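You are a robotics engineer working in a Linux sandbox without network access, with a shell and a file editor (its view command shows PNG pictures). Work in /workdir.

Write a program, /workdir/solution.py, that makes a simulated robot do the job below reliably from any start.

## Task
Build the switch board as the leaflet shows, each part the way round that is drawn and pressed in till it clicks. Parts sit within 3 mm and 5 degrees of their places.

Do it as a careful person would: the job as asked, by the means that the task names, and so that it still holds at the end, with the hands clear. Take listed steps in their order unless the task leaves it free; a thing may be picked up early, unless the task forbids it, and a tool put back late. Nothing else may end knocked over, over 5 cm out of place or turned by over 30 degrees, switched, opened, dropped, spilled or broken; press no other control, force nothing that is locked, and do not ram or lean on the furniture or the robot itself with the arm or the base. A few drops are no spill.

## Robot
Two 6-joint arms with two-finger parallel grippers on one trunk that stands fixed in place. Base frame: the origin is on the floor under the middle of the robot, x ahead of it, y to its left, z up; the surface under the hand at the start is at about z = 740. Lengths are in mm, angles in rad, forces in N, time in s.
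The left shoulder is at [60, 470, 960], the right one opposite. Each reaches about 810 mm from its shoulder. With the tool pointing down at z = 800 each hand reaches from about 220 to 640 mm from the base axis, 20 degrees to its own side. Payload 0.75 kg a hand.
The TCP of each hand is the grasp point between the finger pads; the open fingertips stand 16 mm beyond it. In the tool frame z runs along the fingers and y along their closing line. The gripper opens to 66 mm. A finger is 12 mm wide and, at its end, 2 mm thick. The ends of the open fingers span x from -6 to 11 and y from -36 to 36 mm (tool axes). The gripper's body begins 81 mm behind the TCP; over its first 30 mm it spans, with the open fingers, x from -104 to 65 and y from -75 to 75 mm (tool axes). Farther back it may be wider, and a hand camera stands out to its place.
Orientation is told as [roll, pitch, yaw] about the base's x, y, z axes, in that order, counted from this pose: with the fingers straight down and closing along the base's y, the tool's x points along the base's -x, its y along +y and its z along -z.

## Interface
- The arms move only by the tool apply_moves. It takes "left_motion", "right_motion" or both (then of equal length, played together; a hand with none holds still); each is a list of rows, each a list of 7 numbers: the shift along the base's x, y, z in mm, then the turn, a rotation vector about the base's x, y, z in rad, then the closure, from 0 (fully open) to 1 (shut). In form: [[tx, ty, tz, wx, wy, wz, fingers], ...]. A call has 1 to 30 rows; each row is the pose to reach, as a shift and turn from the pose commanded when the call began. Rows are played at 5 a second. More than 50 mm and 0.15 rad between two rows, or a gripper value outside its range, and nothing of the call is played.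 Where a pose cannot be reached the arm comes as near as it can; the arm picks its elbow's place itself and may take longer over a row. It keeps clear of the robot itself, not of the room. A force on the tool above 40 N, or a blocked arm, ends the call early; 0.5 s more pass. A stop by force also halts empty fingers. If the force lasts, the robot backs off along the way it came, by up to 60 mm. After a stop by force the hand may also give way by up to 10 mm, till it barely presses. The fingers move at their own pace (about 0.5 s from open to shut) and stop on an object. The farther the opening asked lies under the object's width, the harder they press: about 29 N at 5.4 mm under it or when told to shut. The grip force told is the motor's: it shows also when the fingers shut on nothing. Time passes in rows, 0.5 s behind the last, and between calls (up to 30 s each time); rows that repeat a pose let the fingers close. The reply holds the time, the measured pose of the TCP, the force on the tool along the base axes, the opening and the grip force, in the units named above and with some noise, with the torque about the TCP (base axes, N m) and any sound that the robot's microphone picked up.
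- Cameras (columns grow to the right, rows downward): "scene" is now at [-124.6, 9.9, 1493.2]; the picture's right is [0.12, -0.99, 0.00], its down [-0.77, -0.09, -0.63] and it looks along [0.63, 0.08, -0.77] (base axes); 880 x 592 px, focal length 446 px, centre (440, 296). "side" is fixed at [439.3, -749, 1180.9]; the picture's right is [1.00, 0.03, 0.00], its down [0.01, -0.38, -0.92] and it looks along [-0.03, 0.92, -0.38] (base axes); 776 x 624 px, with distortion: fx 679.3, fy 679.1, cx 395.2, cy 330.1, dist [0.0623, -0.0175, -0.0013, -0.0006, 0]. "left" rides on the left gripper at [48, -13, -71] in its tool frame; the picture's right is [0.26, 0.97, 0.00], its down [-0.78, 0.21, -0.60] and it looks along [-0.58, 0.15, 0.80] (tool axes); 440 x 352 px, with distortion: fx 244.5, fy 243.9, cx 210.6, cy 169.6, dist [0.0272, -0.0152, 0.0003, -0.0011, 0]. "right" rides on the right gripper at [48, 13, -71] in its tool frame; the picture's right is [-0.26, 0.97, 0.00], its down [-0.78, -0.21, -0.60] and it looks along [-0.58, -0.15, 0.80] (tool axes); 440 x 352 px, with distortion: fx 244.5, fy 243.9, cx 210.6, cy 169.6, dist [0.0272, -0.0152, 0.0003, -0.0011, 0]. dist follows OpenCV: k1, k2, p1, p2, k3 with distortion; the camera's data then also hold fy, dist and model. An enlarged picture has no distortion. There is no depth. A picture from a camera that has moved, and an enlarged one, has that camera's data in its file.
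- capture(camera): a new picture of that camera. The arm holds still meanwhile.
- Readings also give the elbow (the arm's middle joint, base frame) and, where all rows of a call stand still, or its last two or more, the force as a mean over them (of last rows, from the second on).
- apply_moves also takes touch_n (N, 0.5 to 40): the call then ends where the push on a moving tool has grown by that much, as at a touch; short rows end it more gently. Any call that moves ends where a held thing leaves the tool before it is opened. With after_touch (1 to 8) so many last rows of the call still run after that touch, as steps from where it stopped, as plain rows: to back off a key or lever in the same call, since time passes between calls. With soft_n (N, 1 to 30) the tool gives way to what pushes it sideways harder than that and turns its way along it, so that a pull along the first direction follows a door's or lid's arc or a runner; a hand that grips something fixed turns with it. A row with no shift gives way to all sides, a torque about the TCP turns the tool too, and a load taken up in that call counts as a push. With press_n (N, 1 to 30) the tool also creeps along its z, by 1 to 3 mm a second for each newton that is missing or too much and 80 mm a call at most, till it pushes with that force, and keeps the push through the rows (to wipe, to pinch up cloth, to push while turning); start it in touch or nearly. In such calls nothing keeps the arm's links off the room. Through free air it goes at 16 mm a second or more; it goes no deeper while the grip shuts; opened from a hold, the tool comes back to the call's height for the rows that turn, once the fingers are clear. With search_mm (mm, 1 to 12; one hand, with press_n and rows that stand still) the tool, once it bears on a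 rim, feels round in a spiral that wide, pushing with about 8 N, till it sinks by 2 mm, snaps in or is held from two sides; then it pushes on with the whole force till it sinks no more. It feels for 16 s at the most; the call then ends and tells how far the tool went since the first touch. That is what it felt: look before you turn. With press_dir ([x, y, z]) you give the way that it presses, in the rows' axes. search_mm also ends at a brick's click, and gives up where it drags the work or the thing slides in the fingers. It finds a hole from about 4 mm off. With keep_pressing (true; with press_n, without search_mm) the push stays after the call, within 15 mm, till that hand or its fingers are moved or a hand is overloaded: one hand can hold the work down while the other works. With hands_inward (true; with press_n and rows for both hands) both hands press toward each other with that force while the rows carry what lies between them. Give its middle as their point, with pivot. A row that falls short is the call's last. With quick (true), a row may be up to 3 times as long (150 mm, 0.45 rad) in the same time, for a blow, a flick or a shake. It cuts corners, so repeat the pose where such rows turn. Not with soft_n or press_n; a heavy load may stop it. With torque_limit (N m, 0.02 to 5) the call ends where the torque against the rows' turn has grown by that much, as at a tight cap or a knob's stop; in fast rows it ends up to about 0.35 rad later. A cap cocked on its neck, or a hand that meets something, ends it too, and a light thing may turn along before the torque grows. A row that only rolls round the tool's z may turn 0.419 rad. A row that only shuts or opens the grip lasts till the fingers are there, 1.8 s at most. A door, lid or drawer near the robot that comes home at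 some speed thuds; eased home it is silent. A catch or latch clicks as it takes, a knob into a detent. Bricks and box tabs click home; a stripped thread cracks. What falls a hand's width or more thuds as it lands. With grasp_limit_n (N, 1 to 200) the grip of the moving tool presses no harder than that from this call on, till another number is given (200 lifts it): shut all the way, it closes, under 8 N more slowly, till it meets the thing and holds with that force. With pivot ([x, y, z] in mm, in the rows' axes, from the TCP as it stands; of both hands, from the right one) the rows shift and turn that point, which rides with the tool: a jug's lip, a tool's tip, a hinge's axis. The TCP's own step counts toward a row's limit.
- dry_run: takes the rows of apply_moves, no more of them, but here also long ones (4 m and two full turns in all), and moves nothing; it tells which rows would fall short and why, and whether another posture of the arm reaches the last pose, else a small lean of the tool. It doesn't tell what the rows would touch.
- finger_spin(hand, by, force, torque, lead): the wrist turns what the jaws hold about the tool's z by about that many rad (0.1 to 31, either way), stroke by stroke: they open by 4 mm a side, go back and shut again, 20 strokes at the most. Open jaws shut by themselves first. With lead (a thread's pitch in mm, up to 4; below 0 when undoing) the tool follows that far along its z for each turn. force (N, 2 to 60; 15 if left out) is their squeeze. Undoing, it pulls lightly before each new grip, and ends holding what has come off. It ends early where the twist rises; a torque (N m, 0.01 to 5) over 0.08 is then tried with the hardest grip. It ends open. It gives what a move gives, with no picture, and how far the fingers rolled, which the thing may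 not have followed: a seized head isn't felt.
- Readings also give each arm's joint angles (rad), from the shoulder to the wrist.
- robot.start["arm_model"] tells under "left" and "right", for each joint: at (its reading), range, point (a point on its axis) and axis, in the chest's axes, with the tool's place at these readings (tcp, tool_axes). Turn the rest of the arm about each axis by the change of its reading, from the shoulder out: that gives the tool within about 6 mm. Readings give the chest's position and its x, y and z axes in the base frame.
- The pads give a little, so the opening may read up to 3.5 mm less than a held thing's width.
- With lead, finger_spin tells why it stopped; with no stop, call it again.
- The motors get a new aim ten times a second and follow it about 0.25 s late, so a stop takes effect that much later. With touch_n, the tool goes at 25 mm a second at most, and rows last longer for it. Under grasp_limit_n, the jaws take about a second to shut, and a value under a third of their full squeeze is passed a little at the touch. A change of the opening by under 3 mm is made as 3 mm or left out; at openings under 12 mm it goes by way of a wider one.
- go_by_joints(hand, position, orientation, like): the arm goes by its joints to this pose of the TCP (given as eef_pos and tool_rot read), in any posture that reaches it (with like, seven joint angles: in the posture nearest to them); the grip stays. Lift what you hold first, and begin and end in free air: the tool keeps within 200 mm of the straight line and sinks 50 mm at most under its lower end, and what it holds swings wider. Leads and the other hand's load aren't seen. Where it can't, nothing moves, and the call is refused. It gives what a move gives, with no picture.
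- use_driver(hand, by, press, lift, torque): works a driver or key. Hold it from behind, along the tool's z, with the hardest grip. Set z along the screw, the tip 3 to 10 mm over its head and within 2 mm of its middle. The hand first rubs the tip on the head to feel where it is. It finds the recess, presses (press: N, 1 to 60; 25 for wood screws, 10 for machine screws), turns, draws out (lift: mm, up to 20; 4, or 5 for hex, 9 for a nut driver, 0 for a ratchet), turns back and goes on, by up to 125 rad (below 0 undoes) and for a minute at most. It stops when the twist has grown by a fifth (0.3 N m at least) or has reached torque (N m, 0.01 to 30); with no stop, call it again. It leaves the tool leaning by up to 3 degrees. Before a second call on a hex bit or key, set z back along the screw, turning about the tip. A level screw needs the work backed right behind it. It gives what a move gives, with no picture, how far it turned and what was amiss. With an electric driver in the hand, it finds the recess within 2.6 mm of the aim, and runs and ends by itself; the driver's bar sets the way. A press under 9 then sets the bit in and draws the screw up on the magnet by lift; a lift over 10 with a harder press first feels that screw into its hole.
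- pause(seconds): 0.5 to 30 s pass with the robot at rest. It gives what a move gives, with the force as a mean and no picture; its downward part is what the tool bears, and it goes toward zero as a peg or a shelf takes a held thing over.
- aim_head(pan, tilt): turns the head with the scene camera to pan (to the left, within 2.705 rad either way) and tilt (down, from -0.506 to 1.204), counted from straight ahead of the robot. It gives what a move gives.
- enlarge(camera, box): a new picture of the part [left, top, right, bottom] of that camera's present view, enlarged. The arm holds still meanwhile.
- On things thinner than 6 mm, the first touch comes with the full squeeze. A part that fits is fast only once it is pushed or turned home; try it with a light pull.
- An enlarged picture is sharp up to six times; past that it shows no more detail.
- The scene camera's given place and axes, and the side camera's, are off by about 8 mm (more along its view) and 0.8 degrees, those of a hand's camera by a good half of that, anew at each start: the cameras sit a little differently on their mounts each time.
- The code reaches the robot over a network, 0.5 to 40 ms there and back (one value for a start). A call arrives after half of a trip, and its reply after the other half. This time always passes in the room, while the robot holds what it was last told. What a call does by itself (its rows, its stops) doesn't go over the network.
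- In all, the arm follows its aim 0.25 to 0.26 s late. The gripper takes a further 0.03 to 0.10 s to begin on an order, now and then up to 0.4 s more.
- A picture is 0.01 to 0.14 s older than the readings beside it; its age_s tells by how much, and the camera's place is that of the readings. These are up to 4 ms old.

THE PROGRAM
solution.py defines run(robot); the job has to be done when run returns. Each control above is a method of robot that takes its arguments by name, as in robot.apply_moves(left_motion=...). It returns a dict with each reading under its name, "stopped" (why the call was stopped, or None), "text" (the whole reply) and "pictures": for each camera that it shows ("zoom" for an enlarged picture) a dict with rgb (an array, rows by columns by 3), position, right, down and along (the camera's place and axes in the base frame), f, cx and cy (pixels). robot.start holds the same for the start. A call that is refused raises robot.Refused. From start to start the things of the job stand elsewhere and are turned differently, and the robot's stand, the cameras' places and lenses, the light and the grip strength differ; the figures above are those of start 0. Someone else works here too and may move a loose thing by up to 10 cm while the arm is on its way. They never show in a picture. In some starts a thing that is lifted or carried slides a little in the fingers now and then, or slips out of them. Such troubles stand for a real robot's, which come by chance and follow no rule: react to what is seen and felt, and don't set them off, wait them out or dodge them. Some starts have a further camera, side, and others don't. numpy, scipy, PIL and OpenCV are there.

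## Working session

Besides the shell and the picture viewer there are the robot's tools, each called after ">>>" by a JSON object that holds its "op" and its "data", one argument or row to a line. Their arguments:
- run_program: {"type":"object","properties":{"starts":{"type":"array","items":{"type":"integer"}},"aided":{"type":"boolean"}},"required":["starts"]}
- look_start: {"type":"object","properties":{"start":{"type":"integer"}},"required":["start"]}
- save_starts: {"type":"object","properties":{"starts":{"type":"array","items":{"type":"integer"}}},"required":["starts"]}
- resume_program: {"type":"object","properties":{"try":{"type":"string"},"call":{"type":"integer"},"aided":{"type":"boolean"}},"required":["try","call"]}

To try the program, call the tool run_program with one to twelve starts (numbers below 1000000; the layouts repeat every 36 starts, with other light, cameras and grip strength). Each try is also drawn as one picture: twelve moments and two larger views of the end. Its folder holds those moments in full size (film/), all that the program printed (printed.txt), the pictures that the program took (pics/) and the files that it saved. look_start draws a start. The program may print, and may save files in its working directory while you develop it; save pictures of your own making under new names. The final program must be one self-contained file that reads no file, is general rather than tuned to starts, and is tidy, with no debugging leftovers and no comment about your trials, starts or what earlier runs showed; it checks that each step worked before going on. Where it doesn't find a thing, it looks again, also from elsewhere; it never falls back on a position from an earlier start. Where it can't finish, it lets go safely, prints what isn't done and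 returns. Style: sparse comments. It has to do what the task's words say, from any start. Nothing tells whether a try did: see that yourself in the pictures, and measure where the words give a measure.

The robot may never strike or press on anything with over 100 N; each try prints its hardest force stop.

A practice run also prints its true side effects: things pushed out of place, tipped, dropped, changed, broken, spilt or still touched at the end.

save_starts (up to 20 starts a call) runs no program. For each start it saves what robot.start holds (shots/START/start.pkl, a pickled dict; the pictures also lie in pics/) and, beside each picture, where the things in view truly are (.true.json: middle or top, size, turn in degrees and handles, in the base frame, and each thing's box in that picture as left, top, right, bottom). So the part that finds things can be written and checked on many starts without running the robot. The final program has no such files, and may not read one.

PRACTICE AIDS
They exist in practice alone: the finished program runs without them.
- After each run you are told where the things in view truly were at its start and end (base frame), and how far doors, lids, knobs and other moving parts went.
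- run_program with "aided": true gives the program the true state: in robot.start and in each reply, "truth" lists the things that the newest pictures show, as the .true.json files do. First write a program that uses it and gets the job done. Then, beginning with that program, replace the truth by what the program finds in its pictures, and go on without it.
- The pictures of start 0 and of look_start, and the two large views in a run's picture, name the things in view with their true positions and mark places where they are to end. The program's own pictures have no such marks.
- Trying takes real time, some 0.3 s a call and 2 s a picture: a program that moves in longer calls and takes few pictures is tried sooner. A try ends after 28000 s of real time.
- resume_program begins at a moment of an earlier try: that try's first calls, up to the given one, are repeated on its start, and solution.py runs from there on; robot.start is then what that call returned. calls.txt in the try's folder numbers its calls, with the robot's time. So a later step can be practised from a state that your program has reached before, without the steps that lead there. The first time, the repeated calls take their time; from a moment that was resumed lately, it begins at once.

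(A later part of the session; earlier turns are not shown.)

>>> {"op": "run_program", "data": {
  "starts": [0,1,3,7,22,23,24,25,26,27,28,29]
}}

```text
start 0: the program did not end by itself; ended at 219 s after 137 calls; force stops 0; side effects: none; picture: runs/019_start0/film.png
truly, at the start (base frame, mm): neutral link middle [389.0, 20.0, 751.0], turned -92.0 degrees; earth link middle [412.0, 95.0, 751.0], turned -82.0 degrees; grid frame middle [589.0, 385.0, 758.0], turned 176.0 degrees; three-pin outlet middle [436.0, 563.0, 754.0], turned 136.0 degrees; three-pin outlet middle [349.0, -67.0, 754.0], turned 42.0 degrees; fan regulator middle [351.0, 433.0, 759.0], turned 107.0 degrees; light switch middle [507.0, 570.0, 756.0], turned 126.0 degrees; light switch middle [344.0, 191.0, 756.0], turned 39.0 degrees; light switch middle [343.0, 4.0, 756.0], turned -168.0 degrees; light switch middle [448.0, -13.0, 756.0], turned -108.0 degrees; light switch middle [381.0, -232.0, 756.0], turned 132.0 degrees; light switch middle [372.0, -182.0, 756.0], turned -92.0 degrees; fuse base middle [363.0, 83.0, 754.0], turned -177.0 degrees; neon indicator middle [420.0, 221.0, 754.0], turned -11.0 degrees; bell push middle [454.0, -89.0, 756.0], turned 132.0 degrees; aerial outlet middle [430.0, 427.0, 757.0], turned -34.0 degrees
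truly, at the end (base frame, mm): neutral link middle [555.0, 185.0, 761.0], turned -90.0 degrees; earth link middle [555.0, 96.0, 762.0], turned -90.0 degrees; grid frame middle [589.0, 385.0, 758.0], turned 176.0 degrees; three-pin outlet middle [436.0, 563.0, 754.0], turned 136.0 degrees; three-pin outlet middle [349.0, -67.0, 754.0], turned 42.0 degrees; fan regulator middle [351.0, 433.0, 759.0], turned 107.0 degrees; light switch middle [507.0, 570.0, 756.0], turned 126.0 degrees; light switch middle [344.0, 191.0, 756.0], turned 39.0 degrees; light switch middle [343.0, 4.0, 756.0], turned -168.0 degrees; light switch middle [448.0, -13.0, 756.0], turned -108.0 degrees; light switch middle [381.0, -232.0, 756.0], turned 132.0 degrees; light switch middle [372.0, -182.0, 756.0], turned -92.0 degrees; fuse base middle [363.0, 83.0, 754.0], turned -177.0 degrees; neon indicator middle [420.0, 221.0, 754.0], turned -11.0 degrees; bell push middle [454.0, -89.0, 756.0], turned 132.0 degrees; aerial outlet middle [430.0, 427.0, 757.0], turned -34.0 degrees
0.8 12.6]
   sink [-0.1 -0.6  9.1]
   sink [-0.2 -0.5  5.9]
   sink [-1.2  0.3  2.7]
   sink [0.  0.4 0.2]
   sink [-0.2  0.4 -2.3]
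   sink [ 0.6  0.  -3.4]
   sink [ 1.4 -0.5 -3.5]
   sink [ 1.5 -0.5 -3.5]
  push 2.5 [-1.6  0.6  3.1  0.2 -0.7 -0.1]
  push 4.5 [-1.6  0.7  3.   0.2 -0.6 -0.1]
  push 0 [-1.7  0.8  3.2  0.3 -0.7 -0.1]
  held 0.42 [ 0.5  0.   0.  -0.2 -0.1  0. ] open 12.9
  there (0, 0) [-1.8  0.6  3.1  0.3 -0.2 -0.2] low 1.5 False
 press left tilt 15 spare 65
locate left 0.39 586 11 [ 0.1  0.3 -0.2] [0.1 0.9 0.2]
 fit neutral link 0.62 [-0.1 -0.5  0.7 -0.1  0.9 -0.1]
  push 4 [-0.1 -0.5  0.5  0.   0.2 -0.4] [-15.8   8.    5.6]
  push 8 [-0.2 -0.4  0.2  0.1  0.1 -0.3] [14.4 -7.5  4.3]
  push 12 [-0.5 -0.2  0.2  0.2 -0.1 -0.3] [ 8.1 -3.3  5.1]
  push 15 [-0.5  0.  -0.   0.1  0.  -0.1] [-5.9  1.3 16.1]
    heard: snap
  push 18 [-0.8  0.2 -1.  -0.1  0.3  0. ] [-1.8 -1.5 16.5]
STEP earth link [  0. -45.]
CARRY earth link left cost 0.40 w 14 tilt 30 tip [ 0.  0. 11.] spare 156,28 FINAL t 150.5
locate left 0.45 1073 11 [ 1.1  0.8 -1.5] [-0.  -0.5  0.2]
 fit earth link 0.42 [-0.5 -0.1  0.6 -0.1 -0.3  0.3]
 at grip [-0.3  0.7 -0.  -0.1 -0.1  0.3]
 opening 12.7 of 14.0
locate left 0.31 640 11 [-1. -3. -1.] [ 0.1 -0.9  0.1]
  held 0.43 [-0.1 -0.2  0.2  0.   0.2 -0.4] open 12.7
  board 0.21 568 [-0.5  2.5 -2.2  0.9  0.1 -0.2]
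   sink [-1.3 -0.3 12. ]
   sink [ 0.2 -0.7  8.4]
   sink [ 0.6 -0.3  5.6]
   sink [ 0.1 -0.1  3.7]
   sink [ 0.5 -0.5  3.6]
   sink [ 0.6 -0.4  3.6]
  push 2.5 [-1.2  0.9 10.  -0.6  0.1  0.2]
  push 4.5 [-1.3  1.1 10.  -0.5 -0.   0.2]
  push 0 [-1.9  2.2 10.6 -0.  -0.   0.1]
  held 0.39 [-0.2 -0.2  0.2 -0.2  0.1 -0.4] open 12.7
  there (0, 0) [-2.   2.1 10.7  0.1  0.2  0.2] low 1.5 False
  board 0.22 526 [-1.1  1.6 -0.9  0.3  0.4 -0. ]
   sink [-0.4 -0.1  7.5]
   sink [ 0.7 -0.6  6.6]
   sink [-0.5  0.5  3.2]
   sink [ 0.9 -0.4  3.7]
   sink [ 1.4 -0.5  3.7]
  push 2.5 [-0.3 -0.2  8.1  1.4  0.9 -0.4]
   sink [ 0.1  0.2 -inf]
   sink [ 0.1  0.4 -inf]
  push 4.5 [ 0.4 -1.6  5.6  1.   0.8 -0.5]
   sink [-0.8  1.9 -inf]
   sink [-0.8  1.9 -inf]
   sink [-0.9  2.  -inf]
  push 0 [ 0.8 -2.1  4.   0.9  0.6 -0.2]
  held 0.4 [-0.2 -0.2  0.3 -0.3  0.  -0.4] open 12.7
  there (0, 0) [ 0.7 -2.5  4.   0.9  0.7 -0.2] low 1.5 False
 press left tilt 30 spare 69
locate left 0.4 411 11 [-0.8 -1.6  1.8] [ 0.2  0.3 -0.1]
 fit earth link 0.25 [-0.5  0.2  0.8  0.1 -0.  -0.2]
SETBACK the earth link is not where it was
survey: missing [] box [561. 141.]

start 1: the simulator could not run this start; take another

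start 3: the program did not end by itself; ended at 1465 s after 838 calls; force stops 0; side effects: none; picture: runs/019_start3/film.png
truly, at the start (base frame, mm): neutral link middle [577.0, -156.0, 751.0], turned 177.0 degrees; earth link middle [398.0, 362.0, 751.0], turned -22.0 degrees; grid frame middle [584.0, 323.0, 758.0], turned -23.0 degrees; three-pin outlet middle [299.0, 145.0, 754.0], turned -169.0 degrees; three-pin outlet middle [356.0, -183.0, 754.0], turned -91.0 degrees; fan regulator middle [294.0, 372.0, 759.0], turned 35.0 degrees; light switch middle [329.0, 298.0, 756.0], turned -71.0 degrees; light switch middle [303.0, -106.0, 756.0], turned -65.0 degrees; light switch middle [308.0, 59.0, 756.0], turned -133.0 degrees; light switch middle [505.0, 155.0, 756.0], turned -108.0 degrees; light switch middle [292.0, -373.0, 756.0], turned -16.0 degrees; light switch middle [376.0, -304.0, 756.0], turned 106.0 degrees; fuse base middle [365.0, -24.0, 754.0], turned -19.0 degrees; neon indicator middle [443.0, 150.0, 754.0], turned 93.0 degrees; bell push middle [346.0, -369.0, 756.0], turned -35.0 degrees; aerial outlet middle [298.0, -271.0, 757.0], turned 158.0 degrees
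truly, at the end (base frame, mm): neutral link middle [504.0, 35.0, 761.0], turned -90.0 degrees; earth link middle [504.0, -55.0, 761.0], turned 90.0 degrees; grid frame middle [504.0, -10.0, 797.0], turned -90.0 degrees; three-pin outlet middle [549.0, 58.0, 793.0], turned -90.0 degrees; three-pin outlet middle [549.0, -10.0, 793.0], turned -90.0 degrees; fan regulator middle [459.0, -10.0, 798.0], turned 91.0 degrees; light switch middle [549.0, 24.0, 795.0], turned 91.0 degrees; light switch middle [460.0, -44.0, 795.0], turned -90.0 degrees; light switch middle [459.0, 68.0, 795.0], turned 90.0 degrees; light switch middle [459.0, 46.0, 795.0], turned -90.0 degrees; light switch middle [550.0, -43.0, 795.0], turned 90.0 degrees; light switch middle [460.0, -89.0, 795.0], turned -90.0 degrees; fuse base middle [550.0, -66.0, 794.0], turned 90.0 degrees; neon indicator middle [443.0, 150.0, 754.0], turned 93.0 degrees; bell push middle [346.0, -369.0, 756.0], turned -35.0 degrees; aerial outlet middle [298.0, -271.0, 757.0], turned 158.0 degrees
0.4] [17.3 19.9 12. ]
  push 18 [-0.4 -1.4  0.6 -0.4  0.  -0.3] [18.1 19.9 13.1]
    heard: snap
  push 20 [-0.7 -1.4 -0.  -0.3  0.1 -0.3] [-0.9  0.9 20.5]
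STEP switch [-45.  -78.8]
CARRY switch right cost 0.14 w 44 tilt 15 tip [ 0.  0. 22.] spare 227,82 FINAL t 1323.8
locate right 0.7 376 10 [ 0.1 -0.1 -0.2] [-0.1  0.2 -0. ]
 fit switch 0.8 [-0.1  0.1  0.3 -0.2  0.3 -0.3]
 at grip [ 1.3  0.6  0.5 -0.1  0.5 -0.3]
 opening 43.2 of 44.4
locate right 0.59 920 10 [-0.9  0.5 -0.5] [ 0.1 -0.6 -0.2]
  held 0.54 [ 1.2 -0.1  0.4  0.3  0.2 -0.1] open 43.2
  board 0.7 810 [-0.  -0.2 -0.3 -0.   0.1  0.2]
   sink [ 2.1  0.5 13.9]
   sink [-0.7 -0.   8.4]
   sink [-0.3  0.5  5. ]
   sink [ 0.6 -1.3  2.5]
   sink [-0.  -0.7  0.1]
   sink [ 0.6 -0.3 -0.8]
   sink [ 0.8 -0.3 -1.1]
   sink [ 0.9 -0.3 -1.3]
  push 2.5 [ 0.7 -0.3 14.3  0.2 -0.5 -0.2]
   sink [ 0.9 -0.4 -inf]
   sink [ 1.1 -0.6 -inf]
   sink [ 1.1 -0.5 -inf]
  push 4.5 [ 1.  -0.9  9.9  0.2 -0.6 -0.1]
   sink [ 1.1 -0.9 -inf]
   sink [ 0.8 -0.9 -inf]
  push 0 [ 1.2 -1.   8.5 -0.1 -0.9  0.2]
  held 0.75 [ 1.1 -0.1  0.4  0.1  0.1 -0.1] open 43.2
  there (0, 0) [-0.2 -0.3  8.5 -0.  -0.5  0.3] low 7.4 False
 press right tilt 15 spare 78
locate right 0.57 765 10 [-0.6  2.   0.6] [-1.3 -0.4 -0.3]
 fit switch 0.66 [-0.1  0.1 -0.8  1.1  0.3  0. ]
  push 4 [-0.1  0.3  1.   0.3 -0.1  0. ] [-8.8 -6.2  6.9]
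  push 8 [-0.7  0.   0.8  0.1  0.2  0.2] [-10.9  -8.8   9.6]
    heard: snap
  push 12 [-0.1  0.3 -0.3  0.1  0.   0.1] [-1.1 -0.8 13.4]
STEP fuse base [ 45.  -56.2]
CARRY fuse base right cost 0.35 w 44 tilt 40 tip [ 0.  0. 24.] spare 74,38 FINAL t 1403.7
locate right 0.61 756 11 [-0.  -0.3 -0.1] [0.1 0.1 0. ]
 fit fuse base 0.88 [ 0.6  0.9  0.9  0.  -0.2 -0. ]
 at grip [-0.1 -0.   0.   0.7 -0.3  0. ]
 opening 43.2 of 44.4
locate right 0.65 350 11 [-0.4 -1.4  0.3] [ 0.1 -0.3 -0.4]
  held 0.68 [ 1.1 -0.  -0.3 -0.2  0.3  0.3] open 43.2
  board 0.65 412 [ 0.1  0.7 -0.  -0.1  0.2  0.3]
   sink [-0.2  0.1 10.2]
   sink [-0.1 -1.4  5.7]
   sink [0.6 0.3 5.4]
   sink [0.3 0.4 4.1]
   sink [0.  0.4 3.5]
   sink [-0.2  0.8  2.5]
   sink [-0.2  0.3  0.9]
   sink [-0.1 -0.3 -0.4]
   sink [ 0.8 -1.  -2.5]
   sink [ 0.9 -0.8 -5. ]
   sink [ 0.6 -1.2 -8.4]
   sink [  0.8  -1.2 -10.7]
  held 0.72 [ 1.1 -0.  -0.2 -0.1  0.2  0.4] open 43.2
  there (0, 0) [-0.3 -0.2  7.4 -0.2  0.1 -0.1] low 7.4 True
 press right tilt 30 spare 42
locate right 0.56 663 10 [-0.3  0.4  0.6] [-0.3 -0.2 -0.1]
 fit fuse base 0.75 [-0.   0.1 -0.7 -0.1 -0.1 -0.2]

start 7: the simulator could not run this start; take another

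start 22: the program ran to its end; ended at 1778 s after 1070 calls; force stops 1, the hardest at 40 N; side effects: sb earth is still touched; picture: runs/019_start22/film.png
truly, at the start (base frame, mm): neutral link middle [302.0, -382.0, 751.0], turned 97.0 degrees; earth link middle [458.0, 193.0, 751.0], turned -114.0 degrees; grid frame middle [596.0, 349.0, 758.0], turned 173.0 degrees; three-pin outlet middle [367.0, 144.0, 754.0], turned 161.0 degrees; three-pin outlet middle [380.0, -198.0, 754.0], turned -132.0 degrees; fan regulator middle [428.0, 369.0, 759.0], turned 75.0 degrees; light switch middle [535.0, 121.0, 756.0], turned 76.0 degrees; light switch middle [319.0, 37.0, 756.0], turned -172.0 degrees; light switch middle [388.0, 209.0, 756.0], turned -124.0 degrees; light switch middle [454.0, -232.0, 756.0], turned -127.0 degrees; light switch middle [339.0, -123.0, 756.0], turned 131.0 degrees; light switch middle [341.0, -57.0, 756.0], turned 94.0 degrees; fuse base middle [375.0, 5.0, 754.0], turned -8.0 degrees; neon indicator middle [426.0, 437.0, 754.0], turned -109.0 degrees; bell push middle [364.0, -347.0, 756.0], turned 94.0 degrees; aerial outlet middle [406.0, -50.0, 757.0], turned 73.0 degrees
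truly, at the end (base frame, mm): neutral link middle [555.0, 35.0, 761.0], turned -90.0 degrees; earth link middle [286.0, -600.0, 1034.0], turned 1.0 degrees; grid frame middle [596.0, 349.0, 758.0], turned 173.0 degrees; three-pin outlet middle [367.0, 144.0, 754.0], turned 161.0 degrees; three-pin outlet middle [380.0, -198.0, 754.0], turned -132.0 degrees; fan regulator middle [428.0, 369.0, 759.0], turned 75.0 degrees; light switch middle [535.0, 121.0, 756.0], turned 76.0 degrees; light switch middle [319.0, 37.0, 756.0], turned -172.0 degrees; light switch middle [388.0, 209.0, 756.0], turned -124.0 degrees; light switch middle [454.0, -232.0, 756.0], turned -127.0 degrees; light switch middle [339.0, -123.0, 756.0], turned 131.0 degrees; light switch middle [341.0, -57.0, 756.0], turned 94.0 degrees; fuse base middle [375.0, 5.0, 754.0], turned -8.0 degrees; neon indicator middle [426.0, 437.0, 754.0], turned -109.0 degrees; bell push middle [364.0, -347.0, 756.0], turned 94.0 degrees; aerial outlet middle [392.0, -98.0, 757.0], turned 74.0 degrees
                                                                                                                                                                                                                                                                                                                                                                                                                                                                                                                                                                                                                                                                                                                                                                                                                                                                                                                                                                                                                                                                                                                                                                                                                                                                                                                                                                            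                                                                                                                                                                                                                                                                                                                                                                                                                                                                                                                                                                                                                                                                                                                                                                                                                                                                                                                                                                                           
not done: ['earth link', 'frame', 'outlet', 'outlet', 'regulator', 'switch', 'switch', 'switch', 'switch', 'switch', 'switch', 'fuse base', 'neon', 'aerial outlet', 'bell push', 'fuse carrier', 'knob', 'cover'] 0 1777.8

start 23: the simulator could not run this start; take another

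start 24: the simulator could not run this start; take another

start 25: the simulator could not run this start; take another

start 26: the simulator could not run this start; take another

start 27: the simulator could not run this start; take another

start 28: the program ran to its end; ended at 1776 s after 990 calls; force stops 0; side effects: none; picture: runs/019_start28/film.png
truly, at the start (base frame, mm): neutral link middle [356.0, -402.0, 751.0], turned -107.0 degrees; earth link middle [329.0, 123.0, 751.0], turned 85.0 degrees; grid frame middle [611.0, 287.0, 758.0], turned -92.0 degrees; three-pin outlet middle [346.0, 337.0, 754.0], turned -16.0 degrees; three-pin outlet middle [394.0, -208.0, 754.0], turned -69.0 degrees; fan regulator middle [432.0, 300.0, 759.0], turned 122.0 degrees; light switch middle [373.0, 448.0, 756.0], turned -13.0 degrees; light switch middle [355.0, -66.0, 756.0], turned 84.0 degrees; light switch middle [459.0, 445.0, 756.0], turned -67.0 degrees; light switch middle [409.0, -69.0, 756.0], turned 5.0 degrees; light switch middle [541.0, -151.0, 756.0], turned -49.0 degrees; light switch middle [401.0, -304.0, 756.0], turned 3.0 degrees; fuse base middle [398.0, -3.0, 754.0], turned -36.0 degrees; neon indicator middle [383.0, 152.0, 754.0], turned -120.0 degrees; bell push middle [335.0, -311.0, 756.0], turned 150.0 degrees; aerial outlet middle [335.0, 47.0, 757.0], turned 55.0 degrees
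truly, at the end (base frame, mm): neutral link middle [554.0, 35.0, 761.0], turned -90.0 degrees; earth link middle [554.0, -55.0, 761.0], turned 90.0 degrees; grid frame middle [554.0, -10.0, 797.0], turned -90.0 degrees; three-pin outlet middle [599.0, 58.0, 793.0], turned -90.0 degrees; three-pin outlet middle [599.0, -10.0, 793.0], turned -90.0 degrees; fan regulator middle [509.0, -10.0, 798.0], turned -90.0 degrees; light switch middle [338.0, -55.0, 756.0], turned 45.0 degrees; light switch middle [599.0, 24.0, 795.0], turned 89.0 degrees; light switch middle [509.0, 69.0, 795.0], turned 90.0 degrees; light switch middle [509.0, 47.0, 795.0], turned 90.0 degrees; light switch middle [509.0, -43.0, 795.0], turned -90.0 degrees; light switch middle [599.0, -43.0, 795.0], turned 90.0 degrees; fuse base middle [398.0, -3.0, 754.0], turned -36.0 degrees; neon indicator middle [383.0, 152.0, 754.0], turned -120.0 degrees; bell push middle [335.0, -311.0, 756.0], turned 150.0 degrees; aerial outlet middle [335.0, 47.0, 757.0], turned 55.0 degrees
                                                                                                                                                                                                                                                                                                                                                                                                                                                                                                                                                                                                                                                                                                                                                                                                                                                                                                                                                                                                                                                                                                                                                                                                                                                                                                                                                                                       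                                                                                                                                                                                                                                                                                                                                                                                                                                                                                                                                                                                                                                                                                                                                                                                                                                                                                                                                                                                                                                                                                          
not done: ['switch', 'fuse base', 'neon', 'aerial outlet', 'bell push', 'fuse carrier', 'knob', 'cover'] 0 1776.4

start 29: the simulator could not run this start; take another
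```

```bash
cd /workdir && ls runs | grep 019 && for s in 0 3 22 28; do echo == $s; ls runs/019_start$s; tail -3 runs/019_start$s/calls.txt | cut -c1-300; du -sh runs/019_start$s; done; df -h . ; free -m; nproc
```

```text
019_start0
019_start1
019_start22
019_start23
019_start24
019_start25
019_start26
019_start27
019_start28
019_start29
019_start3
019_start7
== 0
calls.txt
film
film.png
pics
printed.txt
solution.py
135 219.1 s enlarge
136 219.1 s enlarge
137 219.2 s enlarge
23M	runs/019_start0
== 3
calls.txt
film
film.png
pics
printed.txt
solution.py
836 1462.9 s apply_moves
837 1464.0 s apply_moves
838 1465.2 s apply_moves
48M	runs/019_start3
== 22
calls.txt
film
film.png
log.pkl
pics
printed.txt
solution.py
1068 1768.3 s enlarge
1069 1771.7 s apply_moves
1070 1777.8 s apply_moves
110M	runs/019_start22
== 28
calls.txt
film
film.png
log.pkl
pics
printed.txt
solution.py
988 1767.7 s apply_moves
989 1769.8 s apply_moves
990 1776.4 s apply_moves
73M	runs/019_start28
Filesystem      Size  Used Avail Use% Mounted on
/dev/vda        252G  4.2G   77G   6% /
               total        used        free      shared  buff/cache   available
Mem:            3984         362        3605          13         245        3622
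Swap:              0           0           0
2
```

```bash
cd /workdir && cat src/arm.py
```

```text
from kin import *


# ---------------------------------------------------------------- one arm

DOWN = pose(turn=np.pi * Y)
JOINT_STIFFNESS = np.array([43, 265, 227, 78, 37, 10.4]) * 1000.0
JOINT_SAG = np.array([23.3, 6.07, 2.58, 12.5, 26.2, 96]) / 1e6
JOINT_SLACK = np.array([2.5, 11, 5, 2.2, 4, 2.5]) / 1000
HAND_WEIGHT, ELBOW_WEIGHT = 5.8, 3.3
SHIFTS = np.mgrid[-5:5.1:0.25, -5:5.1:0.25, -9:1.1:0.25].reshape(3, -1).T
FIRST_DOUBT = np.diag(np.repeat([0.035, 0.035, 12, 0.015, 1, 0.008], 3) ** 2)


class Setback(Exception):
    """A step did not work out and has to be tried afresh."""


class Listener:
    """Passes calls on to the robot, and counts the parts that were heard to click in and not to pop out again."""

    def __init__(self, robot):
        self.robot, self.start, self.clicks = robot, robot.start, 0

    def call(self, control, **arguments):
        try:
            reply = getattr(self.robot, control)(**arguments)
        except self.robot.Refused as refusal:
            raise Setback(f'{control} was refused: {refusal}')
        for line in reply['text'].splitlines():
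            if line.startswith('heard'):
                self.clicks += line.count('snap') - line.count('pop')
                print('   ', line)  # DEV
        CLOCK[0] = reply.get('time_s', CLOCK[0])  # DEV
        return reply


def gap(goal, T, point=(0, 0, 0)):
    """Shift of a point and turn, both along the base axes, that take T to goal."""
    return np.r_[apply(goal, point) - apply(T, point), rotvec(goal @ inv(T))]


def between(A, B, share):
    T = pose(turn=share * rotvec(B @ inv(A))) @ A
    T[:3, 3] = A[:3, 3] + share * (B - A)[:3, 3]
    return T


class Arm:
    """Moves one arm in true poses: learns its calibration errors and takes up the slack in its joints."""

    def __init__(self, robot, side):
        self.robot, self.side = robot, side
        self.errors, self.doubt, self.parked = np.zeros(18), FIRST_DOUBT, False
        self.read(robot.start)
        self.anchor()
        self.closure = 1 - min(self.opening, 66) / 66
        self.camera = View(robot.start['pictures'][side])
        self.told_mount = inv(forward(side, self.q)) @ self.camera.told
        self.mount, self.mount_score = self.told_mount, 0.3

    def read(self, reply):
        self.q = np.delete(reply[self.side + '_joint angles'], 2)
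        T = pose(reply[self.side + '_eef_pos'], Rotation.from_euler('xyz', reply[self.side + '_tool_rot']).as_rotvec())
        self.sharpen(T @ DOWN)
        self.opening = reply[self.side + '_opening']
        self.force = np.array(reply[self.side + '_contact_force'])

    def sharpen(self, T):
        """Refines the rounded joint readings with a reading of the tool's pose."""
        scale = np.repeat([0.15, 0.0007], 3)
        A = np.vstack([jacobian(self.side, self.q) / scale[:, None], np.eye(6) / 0.0015])
        miss = np.r_[gap(T, forward(self.side, self.q)) / scale, np.zeros(6)]
        self.q = self.q + np.linalg.lstsq(A, miss, rcond=None)[0]

    def tool_at(self, q):
        e = self.errors
        foot = pose(shoulder(self.side))
        return foot @ pose(e[6:9], e[9:12]) @ inv(foot) @ forward(self.side, q + e[:6]) @ pose(e[12:15], e[15:])

    def solve(self, T):
        """Joint readings for true tool poses, and the spare reach."""
        e = self.errors
        foot = pose(shoulder(self.side))
        local = foot @ inv(pose(e[6:9], e[9:12])) @ inv(foot) @ T @ inv(pose(e[12:15], e[15:]))
        q, spare = inverse(self.side, local, Q_HIGH[1] + e[1])
        return q - e[:6], spare

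    def solve_near(self, T, like):
        q = self.solve(T)[0] + self.errors[:6]
        postures = [posture - self.errors[:6] for posture in (q, np.r_[q[:3], q[3] + np.pi, -q[4], q[5] + np.pi])]
        return like + min((wrap(posture - like) for posture in postures), key=lambda change: np.abs(change).sum())

    @property
    def tool(self):
        return self.tool_at(self.q)

    def sensitivity(self):
        T, base = self.tool, np.eye(6)
        base[:3, 3:] = np.cross(np.eye(3), T[:3, 3] - shoulder(self.side)).T
        return np.c_[jacobian(self.side, self.q + self.errors[:6]), base, np.kron(np.eye(2), T[:3, :3])]

    def learn(self, true_tool, cov):
        """Updates the joint, base and tool errors from one measured pose of the tool."""
        prior = self.errors
        for _ in range(3):
            H = self.sensitivity()
            gain = self.doubt @ H.T @ np.linalg.inv(H @ self.doubt @ H.T + cov + np.diag(np.repeat([0.6, 0.003], 3) ** 2))
            self.errors = prior + gain @ (gap(true_tool, self.tool) + H @ (self.errors - prior))
        self.doubt = self.doubt - gain @ H @ self.doubt + 2e-4 * FIRST_DOUBT

    def give(self, q):
        """How far the joints sag under the arm's weight, and how far friction keeps them behind their aim."""
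        torque = -HAND_WEIGHT * jacobian(self.side, q, -145 * Z)[2]
        torque[1] += ELBOW_WEIGHT * (UPPER_ARM[0] * np.cos(q[1]) + UPPER_ARM[2] * np.sin(q[1]))
        slack = JOINT_SLACK.copy()
        slack[1] += 1e-6 * abs(torque[1])
        return torque * JOINT_SAG, slack

    def anchor(self):
        self.aim, self.way = self.q - self.give(self.q)[0], np.zeros(6)

    def follow(self, path, opening=None, force=(0, 0, 0), free=True, **options):
        """Plays a list of joint targets, each led by sag and slack and by the spring of the given force."""
        if opening is not None:
            self.closure = float(np.clip(1 - opening / 66, 0, 1))
        aims, before = [], self.q
        for q in path:
            moving = np.abs(q - before) > 0.001
            self.way, before = np.where(moving, np.sign(q - before), self.way), np.where(moving, q, before)
            sag, slack = self.give(q)
            spring = np.array(force, float) @ jacobian(self.side, q, TIP)[:3] / JOINT_STIFFNESS
            aims.append(np.clip(q - sag + self.way * slack + spring, Q_LOW, Q_HIGH))
        rows = []
        for a, b in zip([self.aim] + aims, aims):
            for count in itertools.count(int(np.abs(b - a).max() / 0.25) + 1):
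                line = np.linspace(a, b, count + 1)
                poses = [forward(self.side, q) for q in line]
                steps = np.array([gap(B, A) for A, B in zip(poses, poses[1:])])
                if norm(steps[:, :3]).max() < 45 and norm(steps[:, 3:]).max() < 0.145:
                    break
            rows += list(line[1:])
        last = norm(steps[-1, :3]) + 200 * norm(steps[-1, 3:])
        rows += rows[-1:] * (4 if last > 12 else 2 if last > 2 else 1)
        start = self.q
        for k in range(0, len(rows), 30):
            origin = forward(self.side, self.aim)
            self.aim = rows[k:k + 30][-1]
            self.play([gap(forward(self.side, q), origin) for q in rows[k:k + 30]], **options)
        LOG.append(dict(side=self.side, goal=path[-1], aim=self.aim, way=self.way, q=self.q, start=start, free=free, tool=self.tool, force=self.force, push=force, tag=TAG[0]))  # DEV
        if free:
            self.correct_aim(start)

    def correct_aim(self, start):
        """Corrects the reckoned aim of the motors by where the joints came to rest in free air."""
        sag, slack = self.give(self.q)
        lead = self.aim + sag - self.q
        moved = (self.q - start) * self.way > 0.002
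        self.aim = self.aim + 0.6 * (np.where(moved, np.sign(self.way) * slack, np.clip(lead, -slack, slack)) - lead)

    def play(self, rows, **options):
        motion = [[*map(float, row), self.closure] for row in rows]
        reply = self.robot.call('apply_moves', **{self.side + '_motion': motion}, **options)
        self.read(reply)
        if reply['stopped'] or 'out of reach' in reply['text']:
            self.anchor()
            raise Setback(reply['stopped'] or 'a pose was out of reach')

    def line(self, start, goal, step=30.0):
        """Joint targets on the straight way from the given joint angles to a tool pose."""
        A = self.tool_at(start)
        miss = gap(goal, A)
        count = int(max(norm(miss[:3]) / step, norm(miss[3:]) / 0.12)) + 1
        path = [start]
        for k in range(count):
            path.append(self.solve_near(between(A, goal, (k + 1) / count), path[-1]))
        return path[1:]

    def move(self, goal, step=30.0, **options):
        self.follow(self.line(self.q, goal, step), **options)

    def lift(self, height, step=8.0):
        self.move(raised(self.tool, height), step)

    def within_reach(self, goal, pivot):
        """Leans a tool pose about a point by as little as brings it within reach."""
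        about, axis = pose(pivot), np.cross(unit((pivot - shoulder(self.side)) * (1, 1, 0)), Z)
        for angle in np.arange(0, 0.13, 0.01):
            leaning = about @ pose(turn=angle * axis) @ inv(about) @ goal
            if self.solve(leaning)[1] > 2.5:
                return leaning
        raise Setback('the place is out of reach with this grip')

    def shift(self, point, wanted, free):
        """Moves a point of the tool by a few mm. Turns are too coarse for that, and so is turning the shoulder back."""
        start, (sag, slack) = self.q, self.give(self.q)
        per_mm = np.linalg.pinv(jacobian(self.side, self.aim))[:, :3]
        lead = self.aim + sag - start + SHIFTS @ per_mm.T
        miss = wanted - (lead - np.clip(lead, -slack, slack)) @ jacobian(self.side, start + self.errors[:6], point)[:3].T
        best = np.argmin(miss ** 2 @ (1, 1, 0.5) + SHIFTS ** 2 @ (0.02, 0.02, 0) - 1000 * np.minimum(lead[:, 1], 0))
        self.aim, self.way = self.aim + per_mm @ SHIFTS[best], np.clip(lead[best] / slack, -1, 1)
        before = apply(self.tool, point)  # DEV
        self.play([np.r_[SHIFTS[best], 0, 0, 0]] * 2)
        LOG.append(dict(side=self.side, shift=SHIFTS[best], wanted=wanted, expected=wanted - miss[best], got=apply(self.tool, point) - before, lead=lead[best], aim=self.aim, q=self.q, start=start, free=free, tool=self.tool, force=self.force, tag=TAG[0]))  # DEV
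        if free:
            self.correct_aim(start)

    def sink(self, point, goal, rim):
        """Lowers a point of the tool to a place step by step, and tells whether it got there.

        From the height of the rim on, it expects a touch and gives way to the sides."""
        stalls, at = 0, apply(self.tool, point)
        while stalls < 2 and at[2] > goal[2] + 0.6:
            wanted = (goal - at) * (at[2] > rim - 1)
            wanted[2] = -min(np.clip((at[2] - rim) / 2.5, 1.8, 4), at[2] - goal[2] + 0.3)
            self.shift(point, wanted, at[2] + wanted[2] > rim + 2)
            before, at = at, apply(self.tool, point)
            stalls = stalls + 1 if before[2] - at[2] < 0.4 else 0
            if TAG[0] == 'insert': print('   sink', (at - (*goal[:2], rim)).round(1))  # DEV
        return at[2] < goal[2] + 1.2

    def push(self, over, force):
        """Bears down with a force at the height where the tool stands, on the vertical through a pose."""
        target = raised(over, gap(self.tool, over, TIP)[2] - 0.7)
        self.follow([self.solve_near(target, self.q)], force=-force * Z, free=False)

    def grip(self, opening, **options):
        self.closure = float(np.clip(1 - opening / 66, 0, 1))
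        self.play(np.zeros((2, 6)), **options)

    def look(self, things=(), margin=5):
        """A picture of the hand camera's whole view, or enlarged on some things."""
        size = self.camera.size
        half = middle = size / 2
        if things:
            self.camera.T = self.tool @ self.mount
            points = np.vstack([apply(T, lattice(shape.low - margin, shape.high + margin)) for shape, T in things])
            pixels = np.clip(self.camera.project(points), 0, size)
            half = max((np.ptp(pixels, axis=0) / size).max(), 0.2) * size / 2
            middle = np.clip((pixels.min(0) + pixels.max(0)) / 2, half, size - half)
        box = np.r_[middle - half, middle + half].tolist()
        view = View(self.robot.call('enlarge', camera=self.side, box=box)['pictures']['zoom'])
        view.rgb *= np.clip(200 / np.percentile(view.rgb[::4, ::4], 98), 1, 1.7)
        self.sharpen(view.told @ inv(self.told_mount))
        view.T = self.tool @ self.mount
        mask(view, fingers(self.tool, self.opening), 2)
        LOG.append(dict(side=self.side, pic=1, T=view.T, tool=self.tool, q=self.q, opening=self.opening, tag=TAG[0], time=CLOCK[0]))  # DEV
        return view

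    def calibrate_camera(self):
        """Finds the true mount of the hand camera from the outline of the open fingers."""
        view = self.look()
        view.hidden[:] = 0
        whole, ends = ([finger(side, length, self.opening) for side in (-1, 1)] for length in (70, 36))
        tool, shape = flat(0, 0, 1000) @ DOWN, Shape(*whole).tracing(*ends)
        view.T = tool @ self.told_mount
        fit = max((search(view, [(shape, np.eye(4))], pose(depth * view.T[:3, 2]) @ tool, np.repeat([8, 0.006], 3), 55)
                   for depth in (-16, -8, 0, 8, 16)), key=lambda f: f.score)
        print('camera', self.side, round(fit.score, 2))  # DEV
        if fit.score > self.mount_score:
            self.mount, self.mount_score = inv(fit.T) @ view.T, fit.score

    def locate(self, things, held=()):
        """Takes a picture, and learns from the known things in it where the hand truly is."""
        view = self.look()
        mask(view, fingers(self.tool, self.opening) + list(held))
        H, pivot = self.sensitivity(), pose(self.tool[:3, 3])
        for doubt, least in ((self.doubt, 0.3), (self.doubt + 0.1 * FIRST_DOUBT, 0.45)):
            spread = H @ doubt @ H.T + np.diag(np.repeat([1.5, 0.007], 3) ** 2)
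            sigma = 1.5 * np.sqrt(np.diag(spread))
            reach = np.clip(2.5 * norm(sigma[:3]), 10, 80)
            fit = search(view, placed(inv(pivot), things), pivot, sigma, reach, count=2 + int(reach / 10))
            seen = pivot @ inv(fit.T) @ self.tool
            miss = gap(seen, self.tool)
            print('locate', self.side, round(fit.score, 2), fit.count, round(reach), miss[:3].round(1), np.degrees(miss[3:]).round(1))  # DEV
            if fit.score > least and fit.count > 60 and miss @ np.linalg.solve(spread + 4 * fit.cov, miss) < 30:
                self.doubt = doubt
                self.learn(seen, 4 * fit.cov)
                break
        view.T = self.tool @ self.mount
        mask(view, fingers(self.tool, self.opening), 2)
        LOG[-1]['after'] = self.tool  # DEV
        return view


LOG, TAG, CLOCK = [], [None], [0]  # DEV
```

```bash
cd /workdir && (dmesg 2>/dev/null | grep -i -E "oom|killed" | tail -15); for s in 1 7 23 24 25 26 27 29; do echo == $s: $(ls runs/019_start$s) $(ls runs/019_start$s/pics 2>/dev/null | wc -l); tail -2 runs/019_start$s/printed.txt 2>/dev/null; done; ls -la --time-style=full-iso runs/019_start*/printed.txt runs/019_start*/solution.py
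```

```text
== 1: pics printed.txt solution.py 186
  held 0.41 [14.4  0.5 -6.7 -4.5 42.8 -1. ] open 12.8
the place is out of reach with this grip
== 7: pics printed.txt solution.py 120
  push 15 [ 0.4 -0.1 -0.2  0.2 -0.3 -0.3] [-10.   -3.3  15.4]
STEP outlet [45.  67.5]
== 23: pics printed.txt solution.py 106
locate left 0.54 435 10 [ 0.2 -1.2 -0.6] [ 0.2  0.2 -0.2]
 fit outlet 0.83 [-0.3  0.1  0.3 -1.4 -0.   0.1]
== 24: pics printed.txt solution.py 114
 at grip [ 0.5 -0.2  0.9  0.3  0.1  0.2]
 opening 17.0 of 18.1
== 25: pics printed.txt solution.py 124
   sink [ 0.7  0.3 -8.8]
   sink [ 0.9  0.5 -9.6]
== 26: pics printed.txt solution.py 138
  held 0.32 [ 0.1 -0.1 -0.3 -0.1 -0.  -0.2] open 12.7
 set down [-0.3  0.3 -0.6 -0.1  0.2 -0.2]
== 27: pics printed.txt solution.py 114
 at grip [ 0.7 -0.5  0.2 -0.1 -0.1 -0.3]
 opening 43.1 of 44.3
== 29: pics printed.txt solution.py 94
  held 0.54 [-1.3 -0.1  0.3 -0.1 -4.3  0.1] open 12.7
  there (0, 0) [-0.2 -0.9  3.7  4.5 -0.1  0.3] low 1.5 True
-rw-r--r-- 1 agent agent  3415 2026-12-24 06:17:22.941499213 +0000 runs/019_start0/printed.txt
-rw-r--r-- 1 agent agent 91097 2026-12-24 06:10:39.417272967 +0000 runs/019_start0/solution.py
-rw-r--r-- 1 agent agent  6566 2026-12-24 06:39:29.077439658 +0000 runs/019_start1/printed.txt
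-rw-r--r-- 1 agent agent 91097 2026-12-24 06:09:55.187051440 +0000 runs/019_start1/solution.py
-rw-r--r-- 1 agent agent 29104 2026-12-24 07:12:46.005349978 +0000 runs/019_start22/printed.txt
-rw-r--r-- 1 agent agent 91097 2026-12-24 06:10:35.815166400 +0000 runs/019_start22/solution.py
-rw-r--r-- 1 agent agent  6985 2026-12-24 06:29:20.153467004 +0000 runs/019_start23/printed.txt
-rw-r--r-- 1 agent agent 91097 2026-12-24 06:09:10.757521317 +0000 runs/019_start23/solution.py
-rw-r--r-- 1 agent agent  4325 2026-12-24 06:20:41.077490315 +0000 runs/019_start24/printed.txt
-rw-r--r-- 1 agent agent 91097 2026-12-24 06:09:11.536620908 +0000 runs/019_start24/solution.py
-rw-r--r-- 1 agent agent  8580 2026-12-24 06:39:58.249438348 +0000 runs/019_start25/printed.txt
-rw-r--r-- 1 agent agent 91097 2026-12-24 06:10:38.532009960 +0000 runs/019_start25/solution.py
-rw-r--r-- 1 agent agent  3826 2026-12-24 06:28:56.056698991 +0000 runs/019_start26/printed.txt
-rw-r--r-- 1 agent agent 91097 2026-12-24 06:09:54.987764320 +0000 runs/019_start26/solution.py
-rw-r--r-- 1 agent agent  7452 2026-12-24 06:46:40.633420278 +0000 runs/019_start27/printed.txt
-rw-r--r-- 1 agent agent 91097 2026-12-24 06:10:39.118071488 +0000 runs/019_start27/solution.py
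-rw-r--r-- 1 agent agent 27600 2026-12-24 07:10:59.841354746 +0000 runs/019_start28/printed.txt
-rw-r--r-- 1 agent agent 91097 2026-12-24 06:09:11.372275565 +0000 runs/019_start28/solution.py
-rw-r--r-- 1 agent agent  3558 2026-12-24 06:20:31.437490748 +0000 runs/019_start29/printed.txt
-rw-r--r-- 1 agent agent 91097 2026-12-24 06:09:55.324724600 +0000 runs/019_start29/solution.py
-rw-r--r-- 1 agent agent 21322 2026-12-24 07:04:10.341373136 +0000 runs/019_start3/printed.txt
-rw-r--r-- 1 agent agent 91097 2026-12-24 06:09:54.069872889 +0000 runs/019_start3/solution.py
-rw-r--r-- 1 agent agent  8778 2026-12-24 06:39:59.929438273 +0000 runs/019_start7/printed.txt
-rw-r--r-- 1 agent agent 91097 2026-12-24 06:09:11.087552363 +0000 runs/019_start7/solution.py
```

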